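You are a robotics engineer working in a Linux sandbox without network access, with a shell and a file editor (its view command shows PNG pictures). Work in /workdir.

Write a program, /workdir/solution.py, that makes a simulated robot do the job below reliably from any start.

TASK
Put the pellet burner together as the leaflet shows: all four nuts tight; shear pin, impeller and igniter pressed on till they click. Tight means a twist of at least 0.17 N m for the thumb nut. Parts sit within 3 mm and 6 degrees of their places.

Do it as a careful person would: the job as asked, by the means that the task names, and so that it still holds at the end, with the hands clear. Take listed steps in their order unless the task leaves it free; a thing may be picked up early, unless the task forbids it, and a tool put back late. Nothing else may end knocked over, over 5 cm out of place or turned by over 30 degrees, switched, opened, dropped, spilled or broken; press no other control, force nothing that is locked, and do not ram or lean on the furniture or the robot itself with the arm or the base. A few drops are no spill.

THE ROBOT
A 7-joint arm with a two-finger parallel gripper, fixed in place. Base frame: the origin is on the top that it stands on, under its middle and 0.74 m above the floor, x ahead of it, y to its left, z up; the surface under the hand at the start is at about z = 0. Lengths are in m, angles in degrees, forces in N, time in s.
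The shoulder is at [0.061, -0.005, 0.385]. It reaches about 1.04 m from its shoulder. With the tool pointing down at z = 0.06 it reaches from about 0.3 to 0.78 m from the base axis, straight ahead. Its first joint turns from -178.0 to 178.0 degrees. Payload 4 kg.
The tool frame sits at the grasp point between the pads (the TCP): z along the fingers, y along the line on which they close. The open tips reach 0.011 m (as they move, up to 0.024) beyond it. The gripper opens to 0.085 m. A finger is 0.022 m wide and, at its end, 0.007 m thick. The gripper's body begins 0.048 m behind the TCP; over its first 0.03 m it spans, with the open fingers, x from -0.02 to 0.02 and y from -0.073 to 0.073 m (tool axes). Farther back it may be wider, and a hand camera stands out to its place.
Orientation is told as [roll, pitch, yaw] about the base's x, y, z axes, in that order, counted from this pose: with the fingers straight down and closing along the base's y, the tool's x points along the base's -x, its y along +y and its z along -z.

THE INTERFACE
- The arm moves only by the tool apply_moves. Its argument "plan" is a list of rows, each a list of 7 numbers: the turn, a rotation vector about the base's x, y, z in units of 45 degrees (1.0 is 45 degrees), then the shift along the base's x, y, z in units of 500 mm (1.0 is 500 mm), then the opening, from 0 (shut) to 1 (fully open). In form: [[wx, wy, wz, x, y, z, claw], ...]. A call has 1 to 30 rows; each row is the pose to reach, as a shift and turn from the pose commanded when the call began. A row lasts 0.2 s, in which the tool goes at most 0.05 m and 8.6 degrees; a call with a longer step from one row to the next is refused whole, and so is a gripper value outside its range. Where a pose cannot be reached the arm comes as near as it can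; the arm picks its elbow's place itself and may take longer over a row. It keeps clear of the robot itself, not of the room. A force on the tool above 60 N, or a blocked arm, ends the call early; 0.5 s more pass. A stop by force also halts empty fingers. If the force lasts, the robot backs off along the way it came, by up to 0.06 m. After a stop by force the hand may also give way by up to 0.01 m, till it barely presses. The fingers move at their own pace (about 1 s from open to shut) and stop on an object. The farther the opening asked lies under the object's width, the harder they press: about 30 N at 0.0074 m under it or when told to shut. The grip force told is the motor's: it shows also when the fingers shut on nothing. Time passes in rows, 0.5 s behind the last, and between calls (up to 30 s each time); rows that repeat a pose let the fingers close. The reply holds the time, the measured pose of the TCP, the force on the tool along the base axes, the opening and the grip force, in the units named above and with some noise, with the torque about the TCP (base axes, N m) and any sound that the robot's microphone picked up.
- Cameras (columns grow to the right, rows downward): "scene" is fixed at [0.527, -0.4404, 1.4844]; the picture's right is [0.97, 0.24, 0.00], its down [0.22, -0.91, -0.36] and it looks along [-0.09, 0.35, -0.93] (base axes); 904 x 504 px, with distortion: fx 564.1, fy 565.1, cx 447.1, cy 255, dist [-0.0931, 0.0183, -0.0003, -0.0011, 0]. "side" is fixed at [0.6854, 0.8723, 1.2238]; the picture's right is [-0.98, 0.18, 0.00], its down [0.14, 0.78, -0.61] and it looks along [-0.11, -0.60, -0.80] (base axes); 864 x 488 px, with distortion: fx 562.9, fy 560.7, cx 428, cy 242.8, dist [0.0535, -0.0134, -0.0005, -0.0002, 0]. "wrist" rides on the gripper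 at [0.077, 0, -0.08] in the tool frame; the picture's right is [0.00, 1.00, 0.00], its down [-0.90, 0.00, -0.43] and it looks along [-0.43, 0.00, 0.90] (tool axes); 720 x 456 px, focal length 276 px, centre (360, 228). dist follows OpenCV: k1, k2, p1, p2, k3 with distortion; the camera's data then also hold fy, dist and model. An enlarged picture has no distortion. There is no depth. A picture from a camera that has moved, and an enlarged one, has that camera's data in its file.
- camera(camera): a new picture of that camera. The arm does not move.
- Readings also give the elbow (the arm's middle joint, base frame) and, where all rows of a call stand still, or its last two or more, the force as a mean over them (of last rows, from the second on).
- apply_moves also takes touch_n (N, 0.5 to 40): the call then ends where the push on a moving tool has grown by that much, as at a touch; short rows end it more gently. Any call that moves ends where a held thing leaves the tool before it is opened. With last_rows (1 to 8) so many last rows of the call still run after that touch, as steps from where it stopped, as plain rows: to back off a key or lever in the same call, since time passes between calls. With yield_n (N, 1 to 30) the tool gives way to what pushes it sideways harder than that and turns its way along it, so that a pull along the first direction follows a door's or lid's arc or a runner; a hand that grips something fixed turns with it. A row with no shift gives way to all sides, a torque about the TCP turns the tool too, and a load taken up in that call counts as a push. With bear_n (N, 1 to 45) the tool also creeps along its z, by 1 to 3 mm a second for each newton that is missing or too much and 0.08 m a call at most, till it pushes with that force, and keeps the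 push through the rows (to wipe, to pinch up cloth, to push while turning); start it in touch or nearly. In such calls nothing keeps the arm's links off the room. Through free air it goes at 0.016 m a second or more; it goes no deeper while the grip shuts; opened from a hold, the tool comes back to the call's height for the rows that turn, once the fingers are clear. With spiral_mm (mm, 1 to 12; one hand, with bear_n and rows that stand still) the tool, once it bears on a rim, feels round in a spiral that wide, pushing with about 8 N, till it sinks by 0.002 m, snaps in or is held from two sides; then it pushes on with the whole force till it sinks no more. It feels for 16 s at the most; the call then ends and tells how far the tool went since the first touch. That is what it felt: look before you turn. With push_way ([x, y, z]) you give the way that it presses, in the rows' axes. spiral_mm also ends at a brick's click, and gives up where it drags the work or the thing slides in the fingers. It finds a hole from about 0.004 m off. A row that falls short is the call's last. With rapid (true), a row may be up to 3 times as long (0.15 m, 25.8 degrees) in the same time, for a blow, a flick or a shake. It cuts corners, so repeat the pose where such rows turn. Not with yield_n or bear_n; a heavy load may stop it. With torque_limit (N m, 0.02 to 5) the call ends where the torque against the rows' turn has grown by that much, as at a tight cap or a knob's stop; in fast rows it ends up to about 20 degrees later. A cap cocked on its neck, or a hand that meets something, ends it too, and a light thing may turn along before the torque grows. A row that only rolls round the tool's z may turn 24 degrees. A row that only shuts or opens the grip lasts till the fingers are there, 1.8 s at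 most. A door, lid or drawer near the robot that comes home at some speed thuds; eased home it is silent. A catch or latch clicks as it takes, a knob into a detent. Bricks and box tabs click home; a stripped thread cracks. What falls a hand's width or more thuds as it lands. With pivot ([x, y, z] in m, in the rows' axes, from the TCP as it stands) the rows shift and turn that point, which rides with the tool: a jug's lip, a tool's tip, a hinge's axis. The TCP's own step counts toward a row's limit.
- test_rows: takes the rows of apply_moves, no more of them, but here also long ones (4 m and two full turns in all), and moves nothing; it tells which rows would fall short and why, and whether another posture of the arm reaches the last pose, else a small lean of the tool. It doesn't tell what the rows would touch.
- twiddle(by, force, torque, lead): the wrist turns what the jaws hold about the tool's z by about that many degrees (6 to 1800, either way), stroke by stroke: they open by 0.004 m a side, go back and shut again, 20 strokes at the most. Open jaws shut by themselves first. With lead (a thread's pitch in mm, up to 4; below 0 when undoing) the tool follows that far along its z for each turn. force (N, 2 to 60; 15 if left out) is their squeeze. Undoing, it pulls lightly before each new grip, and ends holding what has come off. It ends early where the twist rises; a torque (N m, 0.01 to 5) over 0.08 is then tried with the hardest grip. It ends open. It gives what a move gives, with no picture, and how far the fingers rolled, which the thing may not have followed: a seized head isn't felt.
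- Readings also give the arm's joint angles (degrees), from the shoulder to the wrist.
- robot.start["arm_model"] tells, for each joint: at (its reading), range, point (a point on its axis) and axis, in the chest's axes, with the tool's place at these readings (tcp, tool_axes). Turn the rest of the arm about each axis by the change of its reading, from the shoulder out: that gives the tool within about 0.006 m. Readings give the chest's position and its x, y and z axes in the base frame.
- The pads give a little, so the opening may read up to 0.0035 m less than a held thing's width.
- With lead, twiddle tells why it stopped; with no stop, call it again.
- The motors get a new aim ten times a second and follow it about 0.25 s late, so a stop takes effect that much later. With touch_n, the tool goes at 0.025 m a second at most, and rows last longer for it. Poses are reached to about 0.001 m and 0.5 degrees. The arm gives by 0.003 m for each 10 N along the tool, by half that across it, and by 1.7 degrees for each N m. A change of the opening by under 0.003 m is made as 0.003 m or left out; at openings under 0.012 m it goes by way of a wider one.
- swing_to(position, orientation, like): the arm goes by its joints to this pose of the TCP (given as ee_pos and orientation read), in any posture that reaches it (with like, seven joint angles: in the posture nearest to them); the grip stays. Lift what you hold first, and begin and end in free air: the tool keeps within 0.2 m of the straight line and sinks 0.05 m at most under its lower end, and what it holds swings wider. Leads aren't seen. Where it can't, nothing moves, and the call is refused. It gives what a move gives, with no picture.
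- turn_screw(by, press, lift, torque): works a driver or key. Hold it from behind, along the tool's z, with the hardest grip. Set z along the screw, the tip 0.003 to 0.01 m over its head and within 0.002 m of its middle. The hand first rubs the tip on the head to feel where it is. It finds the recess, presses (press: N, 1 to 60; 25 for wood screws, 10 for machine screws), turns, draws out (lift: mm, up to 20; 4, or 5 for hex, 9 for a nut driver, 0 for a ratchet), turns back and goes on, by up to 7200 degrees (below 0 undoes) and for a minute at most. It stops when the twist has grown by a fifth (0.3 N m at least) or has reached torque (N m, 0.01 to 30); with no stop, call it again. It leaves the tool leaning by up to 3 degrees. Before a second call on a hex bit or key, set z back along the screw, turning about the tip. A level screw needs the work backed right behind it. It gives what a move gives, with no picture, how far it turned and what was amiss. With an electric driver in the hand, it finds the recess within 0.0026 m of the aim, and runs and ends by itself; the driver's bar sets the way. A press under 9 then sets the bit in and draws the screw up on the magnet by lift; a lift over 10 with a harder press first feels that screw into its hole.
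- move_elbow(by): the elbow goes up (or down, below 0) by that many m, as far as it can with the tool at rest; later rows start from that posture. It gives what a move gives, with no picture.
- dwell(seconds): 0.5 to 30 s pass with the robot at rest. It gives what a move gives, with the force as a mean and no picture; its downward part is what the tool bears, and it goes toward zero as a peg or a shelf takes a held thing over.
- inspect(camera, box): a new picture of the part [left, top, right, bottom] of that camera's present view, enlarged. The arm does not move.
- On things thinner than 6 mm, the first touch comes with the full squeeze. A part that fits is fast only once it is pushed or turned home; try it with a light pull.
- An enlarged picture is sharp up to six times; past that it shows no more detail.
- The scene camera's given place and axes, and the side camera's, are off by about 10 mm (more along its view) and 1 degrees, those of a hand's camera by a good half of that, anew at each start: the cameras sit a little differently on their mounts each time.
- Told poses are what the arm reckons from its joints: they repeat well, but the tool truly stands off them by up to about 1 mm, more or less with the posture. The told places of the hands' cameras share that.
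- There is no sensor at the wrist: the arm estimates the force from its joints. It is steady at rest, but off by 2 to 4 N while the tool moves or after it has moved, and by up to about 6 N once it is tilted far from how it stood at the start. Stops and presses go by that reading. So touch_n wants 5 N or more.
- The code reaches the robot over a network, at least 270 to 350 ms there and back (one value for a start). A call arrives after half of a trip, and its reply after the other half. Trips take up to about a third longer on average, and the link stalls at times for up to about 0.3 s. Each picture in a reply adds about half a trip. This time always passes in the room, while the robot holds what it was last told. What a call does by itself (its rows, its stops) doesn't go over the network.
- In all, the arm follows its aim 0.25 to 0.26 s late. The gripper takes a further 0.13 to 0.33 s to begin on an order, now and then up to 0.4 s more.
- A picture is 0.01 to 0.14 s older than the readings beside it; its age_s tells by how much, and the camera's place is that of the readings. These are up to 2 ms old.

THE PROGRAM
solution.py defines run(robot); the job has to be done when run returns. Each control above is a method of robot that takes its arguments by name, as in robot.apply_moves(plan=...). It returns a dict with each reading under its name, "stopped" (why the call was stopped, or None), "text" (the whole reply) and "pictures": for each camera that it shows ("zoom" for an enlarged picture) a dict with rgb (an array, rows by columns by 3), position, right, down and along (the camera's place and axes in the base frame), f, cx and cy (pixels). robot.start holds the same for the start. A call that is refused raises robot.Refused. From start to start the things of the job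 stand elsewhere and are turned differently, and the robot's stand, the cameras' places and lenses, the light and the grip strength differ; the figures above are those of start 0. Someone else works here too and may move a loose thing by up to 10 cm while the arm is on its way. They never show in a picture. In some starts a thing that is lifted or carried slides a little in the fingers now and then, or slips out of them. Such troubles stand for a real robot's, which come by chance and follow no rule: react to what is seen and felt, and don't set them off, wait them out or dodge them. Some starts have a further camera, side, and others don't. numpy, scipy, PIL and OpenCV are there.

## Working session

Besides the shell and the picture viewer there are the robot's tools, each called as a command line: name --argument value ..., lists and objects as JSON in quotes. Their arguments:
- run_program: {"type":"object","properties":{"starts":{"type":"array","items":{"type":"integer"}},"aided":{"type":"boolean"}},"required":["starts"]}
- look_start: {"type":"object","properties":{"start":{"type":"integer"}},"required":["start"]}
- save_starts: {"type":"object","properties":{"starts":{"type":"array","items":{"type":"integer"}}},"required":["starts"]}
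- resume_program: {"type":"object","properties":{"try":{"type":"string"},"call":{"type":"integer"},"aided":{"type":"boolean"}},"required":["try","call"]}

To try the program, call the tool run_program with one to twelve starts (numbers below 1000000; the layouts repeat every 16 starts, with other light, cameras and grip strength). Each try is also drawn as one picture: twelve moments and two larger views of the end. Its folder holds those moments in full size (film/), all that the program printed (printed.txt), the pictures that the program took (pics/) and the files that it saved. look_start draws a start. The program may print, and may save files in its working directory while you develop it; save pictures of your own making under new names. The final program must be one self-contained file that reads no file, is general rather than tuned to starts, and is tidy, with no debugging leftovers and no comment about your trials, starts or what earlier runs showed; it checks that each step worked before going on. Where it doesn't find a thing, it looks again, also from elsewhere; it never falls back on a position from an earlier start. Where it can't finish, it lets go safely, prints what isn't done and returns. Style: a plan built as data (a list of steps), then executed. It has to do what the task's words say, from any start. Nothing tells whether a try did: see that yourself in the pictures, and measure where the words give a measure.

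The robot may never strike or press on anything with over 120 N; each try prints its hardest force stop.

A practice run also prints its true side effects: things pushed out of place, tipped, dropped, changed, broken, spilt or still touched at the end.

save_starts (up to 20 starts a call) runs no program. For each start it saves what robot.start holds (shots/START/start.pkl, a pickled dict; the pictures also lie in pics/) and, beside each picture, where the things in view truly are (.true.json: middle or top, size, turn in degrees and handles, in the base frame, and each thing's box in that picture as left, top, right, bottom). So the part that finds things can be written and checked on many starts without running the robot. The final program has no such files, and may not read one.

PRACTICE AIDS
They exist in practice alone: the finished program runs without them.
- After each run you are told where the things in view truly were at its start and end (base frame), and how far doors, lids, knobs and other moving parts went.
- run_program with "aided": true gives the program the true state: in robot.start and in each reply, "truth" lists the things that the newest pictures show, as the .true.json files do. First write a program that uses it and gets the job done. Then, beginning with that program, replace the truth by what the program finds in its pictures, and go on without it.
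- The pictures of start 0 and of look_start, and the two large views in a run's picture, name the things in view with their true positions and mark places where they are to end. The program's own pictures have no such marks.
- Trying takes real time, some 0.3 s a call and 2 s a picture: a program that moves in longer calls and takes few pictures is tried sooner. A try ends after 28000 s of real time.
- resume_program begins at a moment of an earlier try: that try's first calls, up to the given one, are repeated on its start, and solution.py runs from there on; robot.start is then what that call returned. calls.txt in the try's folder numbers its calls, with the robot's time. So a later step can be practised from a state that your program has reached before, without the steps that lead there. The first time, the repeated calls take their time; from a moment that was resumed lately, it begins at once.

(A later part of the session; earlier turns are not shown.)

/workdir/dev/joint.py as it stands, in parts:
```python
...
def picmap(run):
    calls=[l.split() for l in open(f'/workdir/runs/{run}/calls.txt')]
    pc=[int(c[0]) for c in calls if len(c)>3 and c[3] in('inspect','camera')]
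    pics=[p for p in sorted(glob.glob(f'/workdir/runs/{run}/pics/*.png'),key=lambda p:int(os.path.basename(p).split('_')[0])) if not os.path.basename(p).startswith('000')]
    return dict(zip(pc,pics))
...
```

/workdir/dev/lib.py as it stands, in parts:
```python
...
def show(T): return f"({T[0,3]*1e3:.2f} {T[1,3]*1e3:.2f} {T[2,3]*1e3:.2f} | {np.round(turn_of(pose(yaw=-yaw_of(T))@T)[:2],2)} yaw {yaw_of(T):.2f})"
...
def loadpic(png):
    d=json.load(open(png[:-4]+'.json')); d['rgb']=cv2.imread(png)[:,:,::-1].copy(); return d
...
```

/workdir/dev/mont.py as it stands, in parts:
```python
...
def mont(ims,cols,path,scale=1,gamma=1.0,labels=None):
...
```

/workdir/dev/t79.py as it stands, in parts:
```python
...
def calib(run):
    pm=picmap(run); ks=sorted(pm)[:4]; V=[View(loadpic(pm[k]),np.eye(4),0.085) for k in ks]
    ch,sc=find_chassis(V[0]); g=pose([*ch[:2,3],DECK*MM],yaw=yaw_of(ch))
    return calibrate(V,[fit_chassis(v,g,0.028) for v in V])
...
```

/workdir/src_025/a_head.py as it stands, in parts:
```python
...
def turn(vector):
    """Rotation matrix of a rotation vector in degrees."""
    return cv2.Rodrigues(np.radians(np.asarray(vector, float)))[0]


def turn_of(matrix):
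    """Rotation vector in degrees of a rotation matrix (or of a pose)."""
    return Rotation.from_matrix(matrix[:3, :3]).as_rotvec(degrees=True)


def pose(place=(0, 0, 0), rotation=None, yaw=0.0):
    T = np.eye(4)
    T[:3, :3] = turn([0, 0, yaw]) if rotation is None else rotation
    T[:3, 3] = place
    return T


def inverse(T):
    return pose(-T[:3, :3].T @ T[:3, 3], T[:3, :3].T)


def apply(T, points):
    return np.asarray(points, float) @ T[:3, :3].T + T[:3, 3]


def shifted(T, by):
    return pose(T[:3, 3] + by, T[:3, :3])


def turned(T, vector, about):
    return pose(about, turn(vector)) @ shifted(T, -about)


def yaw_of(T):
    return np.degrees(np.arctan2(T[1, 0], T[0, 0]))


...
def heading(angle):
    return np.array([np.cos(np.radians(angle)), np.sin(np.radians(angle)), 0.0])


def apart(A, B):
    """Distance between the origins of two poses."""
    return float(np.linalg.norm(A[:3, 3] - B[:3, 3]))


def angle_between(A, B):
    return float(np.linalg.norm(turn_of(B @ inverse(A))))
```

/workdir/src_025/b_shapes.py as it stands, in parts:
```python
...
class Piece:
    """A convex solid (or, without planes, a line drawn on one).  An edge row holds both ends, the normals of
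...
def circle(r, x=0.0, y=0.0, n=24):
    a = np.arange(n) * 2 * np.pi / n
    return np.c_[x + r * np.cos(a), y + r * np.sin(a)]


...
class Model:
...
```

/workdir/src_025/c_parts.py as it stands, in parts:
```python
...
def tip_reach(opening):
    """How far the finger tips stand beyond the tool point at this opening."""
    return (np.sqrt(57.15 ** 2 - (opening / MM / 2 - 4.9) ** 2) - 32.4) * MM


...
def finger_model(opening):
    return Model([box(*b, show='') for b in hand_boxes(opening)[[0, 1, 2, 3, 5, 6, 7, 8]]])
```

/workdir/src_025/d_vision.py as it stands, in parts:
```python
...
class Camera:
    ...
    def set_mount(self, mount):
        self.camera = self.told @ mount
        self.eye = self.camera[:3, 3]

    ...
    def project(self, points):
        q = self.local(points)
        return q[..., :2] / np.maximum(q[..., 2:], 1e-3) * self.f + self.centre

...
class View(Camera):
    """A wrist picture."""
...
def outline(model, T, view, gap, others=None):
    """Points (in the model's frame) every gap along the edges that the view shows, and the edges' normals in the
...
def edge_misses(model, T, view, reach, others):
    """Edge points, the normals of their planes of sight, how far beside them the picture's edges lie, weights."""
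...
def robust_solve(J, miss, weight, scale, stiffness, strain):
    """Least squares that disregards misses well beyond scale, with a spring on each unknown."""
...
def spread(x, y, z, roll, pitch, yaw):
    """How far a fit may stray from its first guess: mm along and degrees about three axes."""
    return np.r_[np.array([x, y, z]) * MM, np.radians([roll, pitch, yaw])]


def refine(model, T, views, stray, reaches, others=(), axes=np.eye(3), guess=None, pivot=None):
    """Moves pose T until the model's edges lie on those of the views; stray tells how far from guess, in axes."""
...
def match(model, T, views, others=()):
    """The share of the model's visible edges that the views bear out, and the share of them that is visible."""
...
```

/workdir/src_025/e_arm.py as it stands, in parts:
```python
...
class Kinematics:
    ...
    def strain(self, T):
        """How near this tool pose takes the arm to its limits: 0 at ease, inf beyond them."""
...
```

View /tmp/m.png

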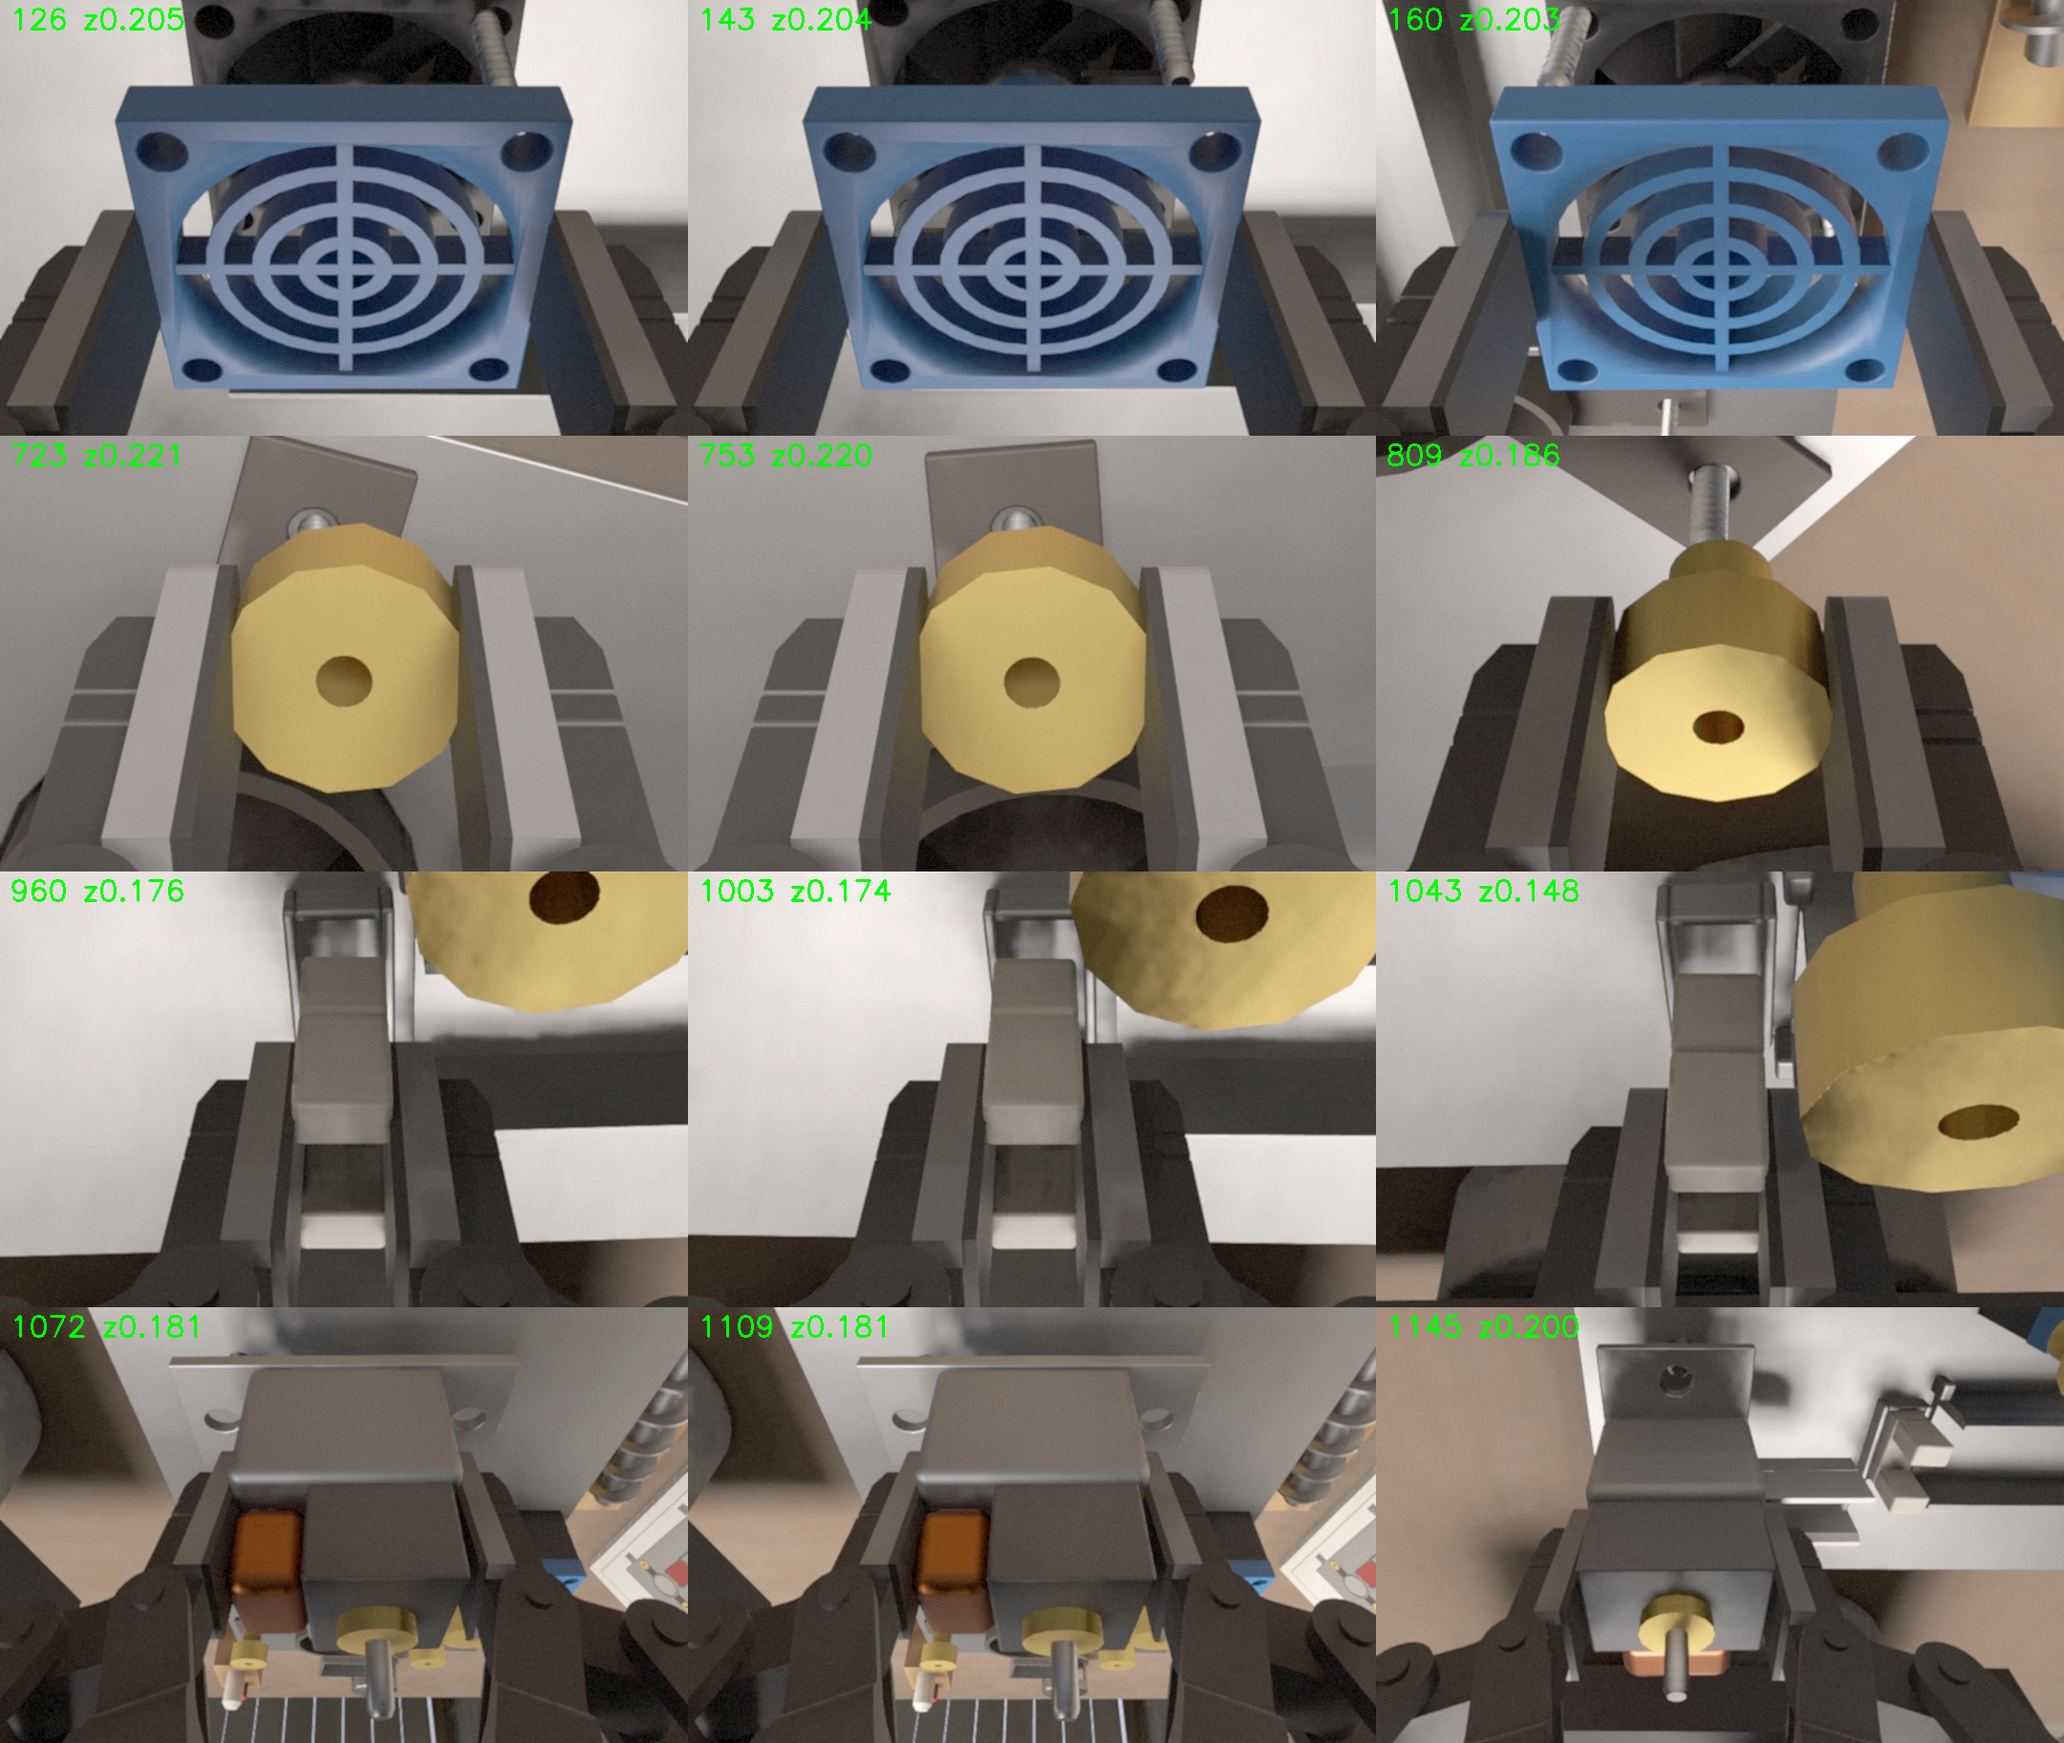

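```bash
cd /workdir/dev; cat > t73.py <<'E'
from t79 import *
def full_views(run,mount):
    pm=picmap(run); calls={int(c[0]):c[3] for c in (l.split() for l in open(f'/workdir/runs/{run}/calls.txt'))}
    return [(n,View(loadpic(pm[n]),mount,0.03)) for n in sorted(pm) if calls[n]=='camera']
def one(k):
    run=f'025_start{k}'; ch,mount=calib(run); V=full_views(run,mount); out=f'{k} chassis {show(ch)} mount {mount[:3,3]*1e3} {turn_of(mount)}\n'
    ds=[]
    for n,v in V:
        T=refine(CHASSIS,ch,[v],spread(2,2,1,.02,.02,.3),(3,2,1.2,.8,.8)); d=(T-ch)[:3,3]*1e3
        ds.append(np.r_[d@np.array([heading(yaw_of(v.tool)),heading(yaw_of(v.tool)+90),UP]).T,d[:2]])
        if len(sys.argv)==2: out+=f'  {n} z{v.eye[2]:.2f} yaw {yaw_of(v.tool):.0f} d {d.round(1)} tool-frame {ds[-1][:3].round(1)} m {np.round(match(CHASSIS,T,[v]),2)}\n'
    ds=np.array(ds[4:]); return out+f'   mean (tool x,y,z; base x,y) {ds.mean(0).round(2)} sd {ds.std(0).round(2)}'
if __name__=='__main__':
    from multiprocessing import Pool
    for r in Pool(2).imap(one,sys.argv[1:]): print(r,flush=True)
E
time python t73.py 70 71 72 73 74 75 76 77 78 79 80 81
```

```text
70 chassis (298.49 320.24 60.00 | [0. 0.] yaw -90.02) mount [-2.216  2.131 -1.525] [ 0.084 -0.31   0.394]
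   mean (tool x,y,z; base x,y) [-0.05  0.21 -0.05 -0.08  0.03] sd [0.36 0.3  0.21 0.31 0.4 ]
71 chassis (297.39 -79.95 60.00 | [0. 0.] yaw -90.02) mount [7.313 3.974 1.035] [ 0.341 -0.414  0.114]
   mean (tool x,y,z; base x,y) [-0.33  0.1   0.09 -0.22  0.27] sd [0.26 0.27 0.34 0.23 0.29]
72 chassis (247.02 -130.17 60.00 | [0. 0.] yaw -89.97) mount [-0.385  5.603 -7.221] [ 0.414 -0.463 -0.35 ]
   mean (tool x,y,z; base x,y) [-0.18 -0.07  0.21 -0.13 -0.05] sd [0.29 0.27 0.22 0.28 0.31]
73 chassis (298.45 -79.71 60.00 | [0. 0.] yaw -90.29) mount [-1.252 -3.621  3.506] [-0.794  0.484  0.449]
   mean (tool x,y,z; base x,y) [-0.59  0.78  0.28 -0.22  0.14] sd [0.76 0.87 0.8  1.29 0.73]
74 chassis (519.11 303.77 60.00 | [0. 0.] yaw 179.83) mount [-0.661 -3.922 -8.27 ] [ 0.191 -0.203 -0.299]
   mean (tool x,y,z; base x,y) [-0.16 -0.12  0.3   0.14 -0.13] sd [0.66 0.47 0.2  0.44 0.68]
75 chassis (481.37 -58.36 60.00 | [0. 0.] yaw -45.09) mount [ 5.47  -1.311 -7.234] [-0.535 -0.029  0.045]
   mean (tool x,y,z; base x,y) [ 0.16 -0.19 -0.22 -0.22 -0.07] sd [0.36 0.47 0.52 0.51 0.31]
76 chassis (365.60 -55.76 60.00 | [0. 0.] yaw -135.18) mount [-4.465  1.217  1.615] [ 0.238 -0.958  0.213]
   mean (tool x,y,z; base x,y) [-0.13  0.1  -0.16 -0.08  0.38] sd [0.85 0.34 0.25 0.62 0.58]
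77 chassis (408.18 13.37 60.00 | [0. 0.] yaw -45.50) mount [ 3.325 -0.66  -9.219] [-0.16   0.553  0.746]
   mean (tool x,y,z; base x,y) [-0.3   0.04  0.39 -0.06 -0.04] sd [0.55 0.8  0.36 0.62 0.81]
78 chassis (297.96 -230.11 60.00 | [0. 0.] yaw -90.07) mount [-0.509  4.378 -1.327] [0.625 0.049 0.013]
   mean (tool x,y,z; base x,y) [-0.21 -0.19 -0.07 -0.34 -0.  ] sd [0.25 0.24 0.3  0.18 0.23]
79 chassis (297.66 -230.78 60.00 | [0. 0.] yaw -90.15) mount [-3.591  0.05   7.747] [-0.209  0.09   0.092]
   mean (tool x,y,z; base x,y) [-0.18 -0.04  0.2  -0.21 -0.05] sd [0.37 0.27 0.32 0.27 0.35]
80 chassis (436.66 15.48 60.00 | [0. 0.] yaw -135.41) mount [-1.547 -1.053 -0.078] [-0.106  0.232  0.261]
   mean (tool x,y,z; base x,y) [-0.02 -0.02 -0.01  0.08  0.05] sd [0.57 0.8  0.39 0.69 0.69]
81 chassis (299.02 -80.63 60.00 | [0. 0.] yaw -89.99) mount [0.202 5.122 8.067] [-0.717  0.074  0.751]
   mean (tool x,y,z; base x,y) [-0.34  0.12 -0.28 -0.45  0.26] sd [0.35 0.38 0.37 0.27 0.23]
real	0m22.320s
user	0m41.193s
sys	0m1.159s
```

```bash
cd /workdir/dev; python t73.py 73 | awk 'NR<7 || NR%2==0' | cut -c1-130
```

```text
73 chassis (298.45 -79.71 60.00 | [0. 0.] yaw -90.29) mount [-1.252 -3.621  3.506] [-0.794  0.484  0.449]
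  3 z0.57 yaw -1 d [1.4 0.5 2.9] tool-frame [1.4 0.6 2.9] m [0.55 0.76]
  6 z0.34 yaw -117 d [ 0.1  0.2 -1. ] tool-frame [-0.2  0.  -1. ] m [0.7  0.87]
  9 z0.27 yaw -17 d [-0.1 -0.1 -0.2] tool-frame [-0.  -0.1 -0.2] m [0.56 0.93]
  12 z0.29 yaw 83 d [-0.9 -0.5  0.1] tool-frame [-0.6  0.8  0.1] m [0.62 0.72]
  73 z0.21 yaw 0 d [-1.1  0.   0.3] tool-frame [-1.1  0.   0.3] m [0.55 0.56]
  101 z0.20 yaw -60 d [0.7 1.2 0.1] tool-frame [-0.7  1.2  0.1] m [0.46 0.6 ]
  136 z0.20 yaw 1 d [-1.2 -0.1  0.7] tool-frame [-1.2 -0.1  0.7] m [0.53 0.61]
  153 z0.20 yaw 0 d [-0.9 -0.   0.3] tool-frame [-0.9 -0.   0.3] m [0.52 0.62]
  186 z0.22 yaw -10 d [-0.9  0.2  0.8] tool-frame [-0.9  0.   0.8] m [0.41 0.76]
  198 z0.22 yaw -9 d [-0.9  0.2  0.7] tool-frame [-0.9  0.   0.7] m [0.41 0.77]
  396 z0.22 yaw -20 d [-0.3  0.7  0.1] tool-frame [-0.6  0.6  0.1] m [0.56 0.61]
  717 z0.22 yaw -163 d [ 2.1 -0.2 -1. ] tool-frame [-2.   0.7 -1. ] m [0.48 0.27]
  730 z0.22 yaw -163 d [ 0.6 -0.8 -0.1] tool-frame [-0.4  0.9 -0.1] m [0.38 0.27]
  747 z0.22 yaw 176 d [ 1.8 -0.9 -0.6] tool-frame [-1.9  0.7 -0.6] m [0.52 0.33]
  762 z0.22 yaw 176 d [ 1.3 -0.2 -0.1] tool-frame [-1.3  0.2 -0.1] m [0.51 0.33]
  803 z0.18 yaw -51 d [ 1.4  1.6 -1.7] tool-frame [-0.3  2.  -1.7] m [0.44 0.62]
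  819 z0.18 yaw -49 d [ 1.5  1.4 -0.8] tool-frame [-0.   2.  -0.8] m [0.44 0.62]
  961 z0.17 yaw -2 d [-0.8  0.2  0.4] tool-frame [-0.8  0.2  0.4] m [0.41 0.65]
  976 z0.17 yaw -2 d [-0.3  0.1  0.7] tool-frame [-0.4  0.1  0.7] m [0.35 0.62]
  995 z0.17 yaw -3 d [0.7 0.2 0.5] tool-frame [0.7 0.2 0.5] m [0.33 0.63]
  1011 z0.17 yaw -3 d [-0.7  0.1  0.8] tool-frame [-0.7  0.1  0.8] m [0.41 0.62]
  1067 z0.18 yaw 89 d [-2.1 -0.6  0. ] tool-frame [-0.6  2.1  0. ] m [0.31 0.66]
  1079 z0.18 yaw 91 d [-2.1 -0.8  0. ] tool-frame [-0.8  2.1  0. ] m [0.33 0.65]
  1095 z0.18 yaw 90 d [-2.2 -0.8 -0.1] tool-frame [-0.8  2.2 -0.1] m [0.31 0.66]
  1110 z0.18 yaw 91 d [-2.1 -0.9  0.1] tool-frame [-0.8  2.1  0.1] m [0.31 0.66]
  1146 z0.20 yaw 0 d [-0.2  0.4  2.2] tool-frame [-0.2  0.4  2.2] m [0.46 0.56]
  1220 z0.20 yaw 49 d [0.2 0.1 1.5] tool-frame [ 0.2 -0.1  1.5] m [0.33 0.62]
  1236 z0.20 yaw 49 d [ 0.6 -0.   1.5] tool-frame [ 0.4 -0.5  1.5] m [0.33 0.62]
  1255 z0.20 yaw 69 d [-2.  -0.5  0.2] tool-frame [-1.2  1.7  0.2] m [0.33 0.62]
  1270 z0.20 yaw 69 d [-2.  -0.4  0.2] tool-frame [-1.1  1.7  0.2] m [0.34 0.61]
  1309 z0.25 yaw 19 d [1.4 0.6 2.2] tool-frame [1.5 0.1 2.2] m [0.35 0.86]
  1334 z0.20 yaw -90 d [ 0.7  1.6 -0.2] tool-frame [-1.6  0.7 -0.2] m [0.21 0.67]
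  1376 z0.20 yaw -50 d [0.2 1.4 0.3] tool-frame [-0.9  1.1  0.3] m [0.38 0.63]
   mean (tool x,y,z; base x,y) [-0.59  0.78  0.28 -0.22  0.14] sd [0.76 0.87 0.8  1.29 0.73]
```

```bash
cd /workdir/dev; cat > t73b.py <<'E'
from t73 import *
def joint_cal(views,ch,mount,reaches=(2,1.5,1.2,1,.8,.8),own=(0.5,0.08)):
    n=len(views); offs=[np.eye(4)]*n; strain=np.zeros(9+6*n)
    stiff=1/np.r_[[.02,.02,np.radians(5)],spread(10,10,10,1,1,1),np.tile(spread(*[own[0]]*3,*[own[1]]*3),n)]**2
    strain[3:9]=np.r_[mount[:3,3],np.radians(turn_of(mount))]
    for reach in reaches:
        rows=[];ms=[];ws=[]
        for k,v in enumerate(views):
            v.set_mount(mount); T=offs[k]@ch
            p,lat,miss,w=edge_misses(CHASSIS,T,v,reach*MM,()); J=np.zeros((len(p),9+6*n)); R=v.camera[:3,:3]
            J[:,:2]=lat[:,:2]; J[:,2]=np.cross(p-ch[:3,3],lat)[:,2]
            J[:,3:6]=-lat@R; J[:,6:9]=-np.cross(p-v.eye,lat)@R
            J[:,9+6*k:12+6*k]=lat; J[:,12+6*k:15+6*k]=np.cross(p-v.eye,lat)
            rows.append(J);ms.append(miss);ws.append(w)
        st=robust_solve(np.vstack(rows),np.concatenate(ms),np.concatenate(ws),max(.4*reach*MM,.6*MM),stiff,strain); strain=strain+st
        ch=shifted(turned(ch,np.degrees(st[2])*UP,ch[:3,3]),[st[0],st[1],0]); mount=mount@pose(st[3:6],turn(np.degrees(st[6:9])))
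        offs=[shifted(turned(o,np.degrees(st[12+6*k:15+6*k]),v.eye),st[9+6*k:12+6*k]) for k,(o,v) in enumerate(zip(offs,views))]
    return ch,mount,strain[9:].reshape(n,6)
def distinct(V):
    out=[]
    for n,v in V:
        if all(apart(v.tool,o.tool)>.01 or angle_between(v.tool,o.tool)>8 for o in out): out.append(v)
    return out
def err(m,ref):
    """apparent shift of the grasp point and of a point 8 cm beyond it, in the tool frame"""
    P=np.array([[0,0,.01],[0,0,.06]]); A=WRIST_CAMERA@m@inverse(WRIST_CAMERA@ref)
    return ((apply(A,P)-P)*1e3).round(1).ravel()
def one(k):
    run=f'025_start{k}'; ch,mount=calib(run); V=full_views(run,mount); D=distinct(V)
    for v in D[:4]: v.fingers=(finger_model(.085),v.tool)
    rch,ref,o=joint_cal(D,ch,mount,(3,3,2,2,1.5,1.2,1,.8,.8))
    c4,m4,_=joint_cal(D[:4],ch,mount,(3,3,2,2,1.5,1.2,1,.8,.8))
    return f'{k} n{len(D)} ref {show(rch)} {ref[:3,3]*1e3} {turn_of(ref)} own sd {(o.std(0)*[1e3,1e3,1e3,57,57,57]).round(2)}\n    now {err(mount,ref)} rot {turn_of(mount@inverse(ref)).round(2)}  joint4 {err(m4,ref)} rot {turn_of(m4@inverse(ref)).round(2)}'
if __name__=='__main__':
    from multiprocessing import Pool
    for r in Pool(2).imap(one,sys.argv[1:]): print(r,flush=True)
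E
time python t73b.py 70 71 72 73 74 75 76 77 78 79 80 81
```

```text
70 n20 ref (298.86 320.29 60.00 | [0. 0.] yaw -89.83) [-1.97   2.12  -1.636] [ 0.141 -0.257  0.188] own sd [0.55 0.4  0.24 0.07 0.12 0.04]
    now [-0.2 -0.5  0.  -0.2 -0.4  0. ] rot [-0.06 -0.05  0.21]  joint4 [-0.5 -0.3  0.1 -0.4 -0.3  0.1] rot [ 0.12  0.16 -0.33]
71 n19 ref (297.68 -79.32 60.00 | [0. 0.] yaw -89.94) [6.679 4.191 1.07 ] [ 0.461 -0.353 -0.006] own sd [0.44 0.41 0.49 0.09 0.08 0.05]
    now [ 0.   0.5 -0.1 -0.1  0.5 -0.1] rot [-0.12 -0.06  0.12]  joint4 [-0.9 -0.1  0.1 -0.8  0.   0.1] rot [0.08 0.05 0.23]
72 n19 ref (246.73 -130.22 60.00 | [0. 0.] yaw -89.94) [-0.383  5.201 -7.08 ] [ 0.307 -0.438 -0.384] own sd [0.29 0.22 0.23 0.07 0.06 0.03]
    now [-0.1 -0.1 -0.2 -0.  -0.1 -0.2] rot [ 0.11 -0.03  0.03]  joint4 [-0.3 -0.1 -0.3 -0.1 -0.1 -0.3] rot [ 0.14 -0.04  0.12]
73 n25 ref (298.95 -79.66 60.00 | [0. 0.] yaw -90.23) [ 0.865 -4.454  3.135] [-0.819  0.161  0.274] own sd [0.67 0.51 0.66 0.11 0.11 0.09]
    now [-0.9 -1.6  0.  -0.9 -1.3  0. ] rot [0.02 0.32 0.17]  joint4 [-1.1  0.2  0.2 -1.   0.2  0.2] rot [ 0.1   0.12 -0.16]
74 n22 ref (519.56 303.51 60.00 | [0. 0.] yaw 179.95) [-0.694 -4.498 -8.122] [ 0.118 -0.139 -0.405] own sd [0.37 0.34 0.22 0.06 0.06 0.04]
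    now [-0.3 -0.2 -0.3 -0.3 -0.2 -0.3] rot [ 0.07 -0.06  0.11]  joint4 [-0.3 -0.2 -0.3 -0.3 -0.2 -0.3] rot [ 0.01  0.05 -0.08]
75 n24 ref (480.77 -57.75 60.00 | [0. 0.] yaw -44.96) [ 4.267 -0.425 -7.177] [-0.427  0.143 -0.015] own sd [0.41 0.31 0.4  0.07 0.1  0.05]
    now [0.7 0.8 0.2 0.6 0.7 0.2] rot [-0.11 -0.17  0.06]  joint4 [-0.2 -0.1  0.4 -0.1 -0.1  0.4] rot [ 0.11 -0.23  0.56]
76 n21 ref (365.35 -55.49 60.00 | [0. 0.] yaw -134.88) [-4.562  1.192  1.686] [ 0.163 -0.912 -0.113] own sd [0.27 0.38 0.23 0.07 0.07 0.04]
    now [ 0.1 -0.2  0.   0.2 -0.1  0. ] rot [ 0.07 -0.05  0.33]  joint4 [-0.1  0.   0.1 -0.   0.   0.1] rot [ 0.07 -0.05  0.16]
77 n22 ref (408.51 13.25 60.00 | [0. 0.] yaw -45.06) [ 3.377 -0.542 -9.041] [-0.002  0.643  0.288] own sd [0.46 0.39 0.31 0.05 0.08 0.05]
    now [-0.1 -0.5 -0.3 -0.2 -0.4 -0.3] rot [-0.15 -0.09  0.46]  joint4 [-0.5 -0.3  0.2 -0.5 -0.2  0.2] rot [ 0.03 -0.02  0.22]
78 n20 ref (297.31 -229.73 60.00 | [0. 0.] yaw -90.07) [-0.832  4.818 -1.071] [0.63  0.121 0.026] own sd [0.27 0.33 0.29 0.07 0.08 0.03]
    now [ 0.5  0.2 -0.   0.5  0.1 -0. ] rot [-0.   -0.07 -0.01]  joint4 [-0.3  0.1 -0.1 -0.2  0.1 -0.1] rot [ 0.15 -0.18  0.4 ]
79 n19 ref (297.56 -230.95 60.00 | [0. 0.] yaw -89.98) [-3.729 -0.056  7.943] [-0.208  0.149 -0.07 ] own sd [0.33 0.36 0.34 0.04 0.05 0.02]
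    now [-0.  -0.1 -0.2 -0.  -0.  -0.2] rot [-0.   -0.06  0.16]  joint4 [-0.4  0.1 -0.2 -0.3  0.1 -0.2] rot [ 0.1  -0.24  0.56]
80 n21 ref (437.24 15.66 60.00 | [0. 0.] yaw -134.98) [-1.471 -2.064 -0.193] [-0.291  0.297 -0.181] own sd [0.3  0.45 0.25 0.07 0.07 0.04]
    now [-0.7 -0.5 -0.1 -0.5 -0.3 -0.1] rot [ 0.19 -0.06  0.44]  joint4 [-0.3 -0.   0.2 -0.2 -0.   0.2] rot [ 0.02  0.18 -0.28]
81 n19 ref (298.96 -80.30 60.00 | [0. 0.] yaw -90.02) [0.135 5.967 7.905] [-0.503  0.08   0.711] own sd [0.54 0.38 0.63 0.06 0.09 0.07]
    now [0.4 0.  0.3 0.2 0.  0.3] rot [-0.21 -0.01  0.04]  joint4 [-0.8 -0.4  0.5 -0.7 -0.2  0.5] rot [0.09 0.15 0.03]
real	0m47.380s
user	1m32.937s
sys	0m0.537s
```

```bash
cd /workdir/dev; cat > t73c.py <<'E'
from t73b import *
def refs(k):
    run=f'025_start{k}'; ch,mount=calib(run); D=distinct(full_views(run,mount))
    for v in D[:4]: v.fingers=(finger_model(.085),v.tool)
    return k,(mount,joint_cal(D,ch,mount,(3,3,2,2,1.5,1.2,1,.8,.8))[1])
if __name__=='__main__':
    from multiprocessing import Pool
    R=dict(Pool(2).map(refs,range(70,82))); pickle.dump(R,open('refs.pkl','wb'))
    ims=[]; tip=tip_reach(.085)/MM
    M=Model([box(-11,11,*sorted((s*42.5,s*50)),tip-20,tip) for s in (-1,1)])
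    for k in (70,73,75,77,80,81):
        pm=picmap(f'025_start{k}'); v=View(loadpic(pm[sorted(pm)[1]]),R[k][1],.085); im=(255*(v.rgb/255.)**.7).astype(np.uint8)
        pts,_=outline(M,v.tool,v,1.5*MM); uv=v.project(apply(v.tool,pts))
        for side in (-1,1):
            c=v.project(apply(v.tool,np.array([0,side*.046,.003]))); x0,y0=int(c[0]-45),int(c[1]-50)
            crop=cv2.resize(im[y0:y0+100,x0:x0+90],None,fx=4,fy=4,interpolation=cv2.INTER_CUBIC)
            for u in (uv-[x0,y0])*4: cv2.circle(crop,(int(u[0]),int(u[1])),1,(0,255,0),-1)
            ims.append(crop)
    mont(ims,4,'/tmp/m.png')
E
time python t73c.py
```

```text
real	0m51.577s
user	1m39.586s
sys	0m0.626s
```

View /tmp/m.png

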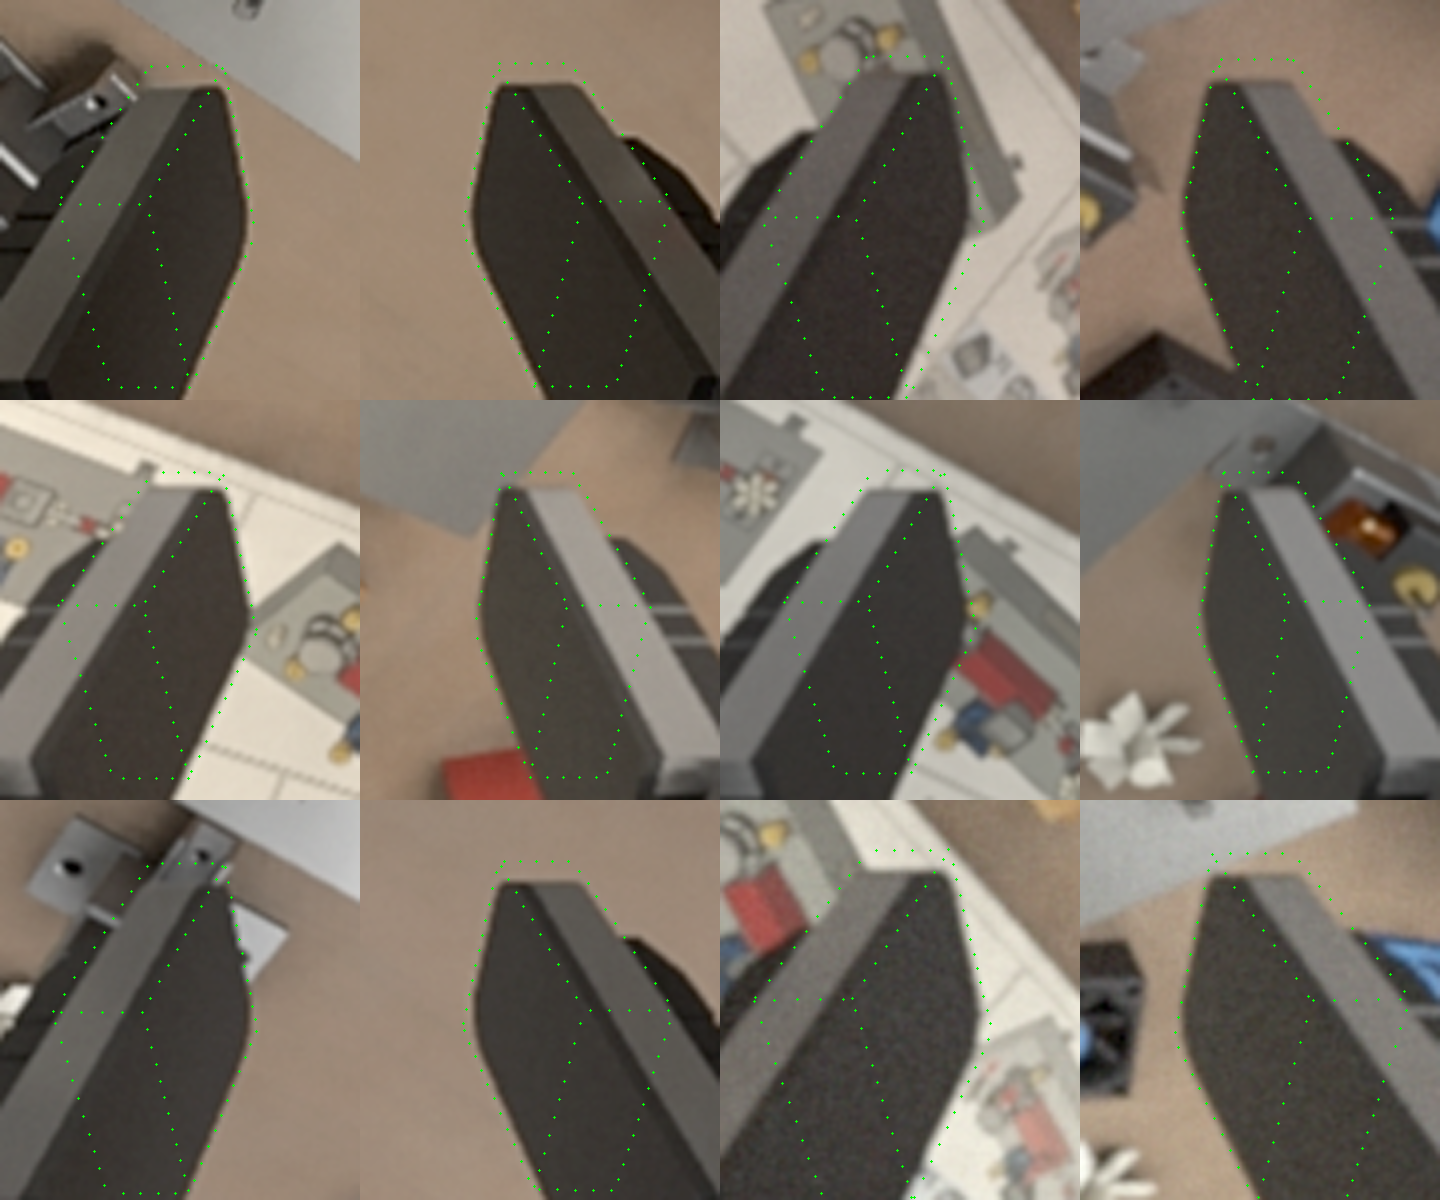

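```bash
cd /workdir/dev; cat > t73d.py <<'E'
from t73b import *
R=pickle.load(open('refs.pkl','rb'))
def tips(xa=9.5,za=9.3,ha=42.8,hb=42.7,zb=10.4,hc=42.7):
    P=[]
    for s in (-1,1):
        p=np.array([(xa,s*(ha+6.5),za),(xa,s*ha,za),(-11,s*hb,zb),(-11,s*hc,-15)])*MM; back=np.tile(-UP,(3,1))
        P.append(Piece(np.hstack([p[:-1],p[1:],back,back,np.zeros((3,1))])))
    return Model(P+[box(-45,45,-45,45,-140,-130,show='')])
def seen(M,v,reaches=(2.5,2,1.5,1,.8,.8)):
    T=refine(M,v.tool,[v],spread(3,3,3,.01,.01,.01),reaches,None,v.tool[:3,:3],pivot=np.zeros(3))
    return (inverse(v.tool)@T)[:3,3]*1e3
def views(k,mount):
    pm=picmap(f'025_start{k}'); return [View(loadpic(pm[n]),mount,.085) for n in sorted(pm)[:4]]
if __name__=='__main__':
    M=tips(); M.middle=np.zeros(3); M.radius=.05; A=[]
    for k,(m4,ref) in R.items():
        a=np.array([seen(M,v) for v in views(k,ref)]); b=np.array([seen(M,v) for v in views(k,m4)]); A.append(np.median(a,0))
        print(k,'ref',np.median(a,0).round(2),'spread',np.ptp(a,axis=0).round(2),' now',np.median(b,0).round(2),np.ptp(b,axis=0).round(2),'err',err(m4,ref)[:3])
    print(np.mean(A,0),np.std(A,0))
    ims=[]
    for k in (70,73,75,77):
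        v=views(k,R[k][1])[1]; T=v.tool@pose(seen(M,v)*MM); im=(255*(v.rgb/255.)**.7).astype(np.uint8); uv=v.project(apply(T,outline(M,T,v,1.5*MM)[0]))
        for side in (-1,1):
            c=v.project(apply(v.tool,np.array([0,side*.046,.003]))); x0,y0=int(c[0]-45),int(c[1]-50)
            crop=cv2.resize(im[y0:y0+100,x0:x0+90],None,fx=4,fy=4,interpolation=cv2.INTER_CUBIC)
            for u in (uv-[x0,y0])*4: cv2.circle(crop,(int(u[0]),int(u[1])),1,(0,255,0),-1)
            ims.append(crop)
    mont(ims,4,'/tmp/m.png')
E
time python t73d.py
```

```text
70 ref [0.45 0.1  0.22] spread [0.31 0.05 0.42]  now [ 0.3  -0.44  0.19] [0.28 0.07 0.44] err [-0.2 -0.5  0. ]
71 ref [ 0.59 -0.38  0.26] spread [0.31 0.17 0.74]  now [0.68 0.03 0.14] [0.29 0.12 0.45] err [ 0.   0.5 -0.1]
72 ref [ 0.18 -0.03  0.2 ] spread [0.1  0.06 0.11]  now [ 0.04 -0.11  0.04] [0.11 0.06 0.11] err [-0.1 -0.1 -0.2]
73 ref [ 0.75 -0.7   0.39] spread [0.58 0.31 0.49]  now [-0.04 -2.39  0.12] [0.73 0.34 1.13] err [-0.9 -1.6  0. ]
74 ref [ 0.38 -0.08 -0.08] spread [0.2  0.13 0.14]  now [ 0.02 -0.3  -0.39] [0.22 0.13 0.23] err [-0.3 -0.2 -0.3]
75 ref [ 0.65 -0.06  0.9 ] spread [0.22 0.12 0.57]  now [1.35 0.69 1.07] [0.38 0.12 0.82] err [0.7 0.8 0.2]
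76 ref [0.27 0.1  0.11] spread [0.07 0.08 0.44]  now [ 0.3  -0.2   0.15] [0.1  0.09 0.21] err [ 0.1 -0.2  0. ]
77 ref [ 0.65 -0.15  0.31] spread [0.18 0.17 0.15]  now [ 0.6  -0.89 -0.53] [0.26 0.18 0.34] err [-0.1 -0.5 -0.3]
78 ref [ 0.4  -0.03  0.1 ] spread [0.16 0.06 0.27]  now [0.9  0.15 0.05] [0.15 0.06 0.29] err [ 0.5  0.2 -0. ]
79 ref [ 0.36 -0.06  0.2 ] spread [0.07 0.04 0.16]  now [ 0.34 -0.2  -0.04] [0.04 0.04 0.11] err [-0.  -0.1 -0.2]
80 ref [0.53 0.18 0.48] spread [0.29 0.08 0.11]  now [-0.26 -0.49  0.12] [0.64 0.44 0.46] err [-0.7 -0.5 -0.1]
81 ref [ 0.55 -0.25  0.14] spread [0.47 0.31 0.48]  now [ 0.98 -0.24  0.39] [0.43 0.29 0.46] err [0.4 0.  0.3]
[ 0.482 -0.113  0.269] [0.162 0.231 0.236]
real	0m2.822s
user	0m2.781s
sys	0m0.216s
```

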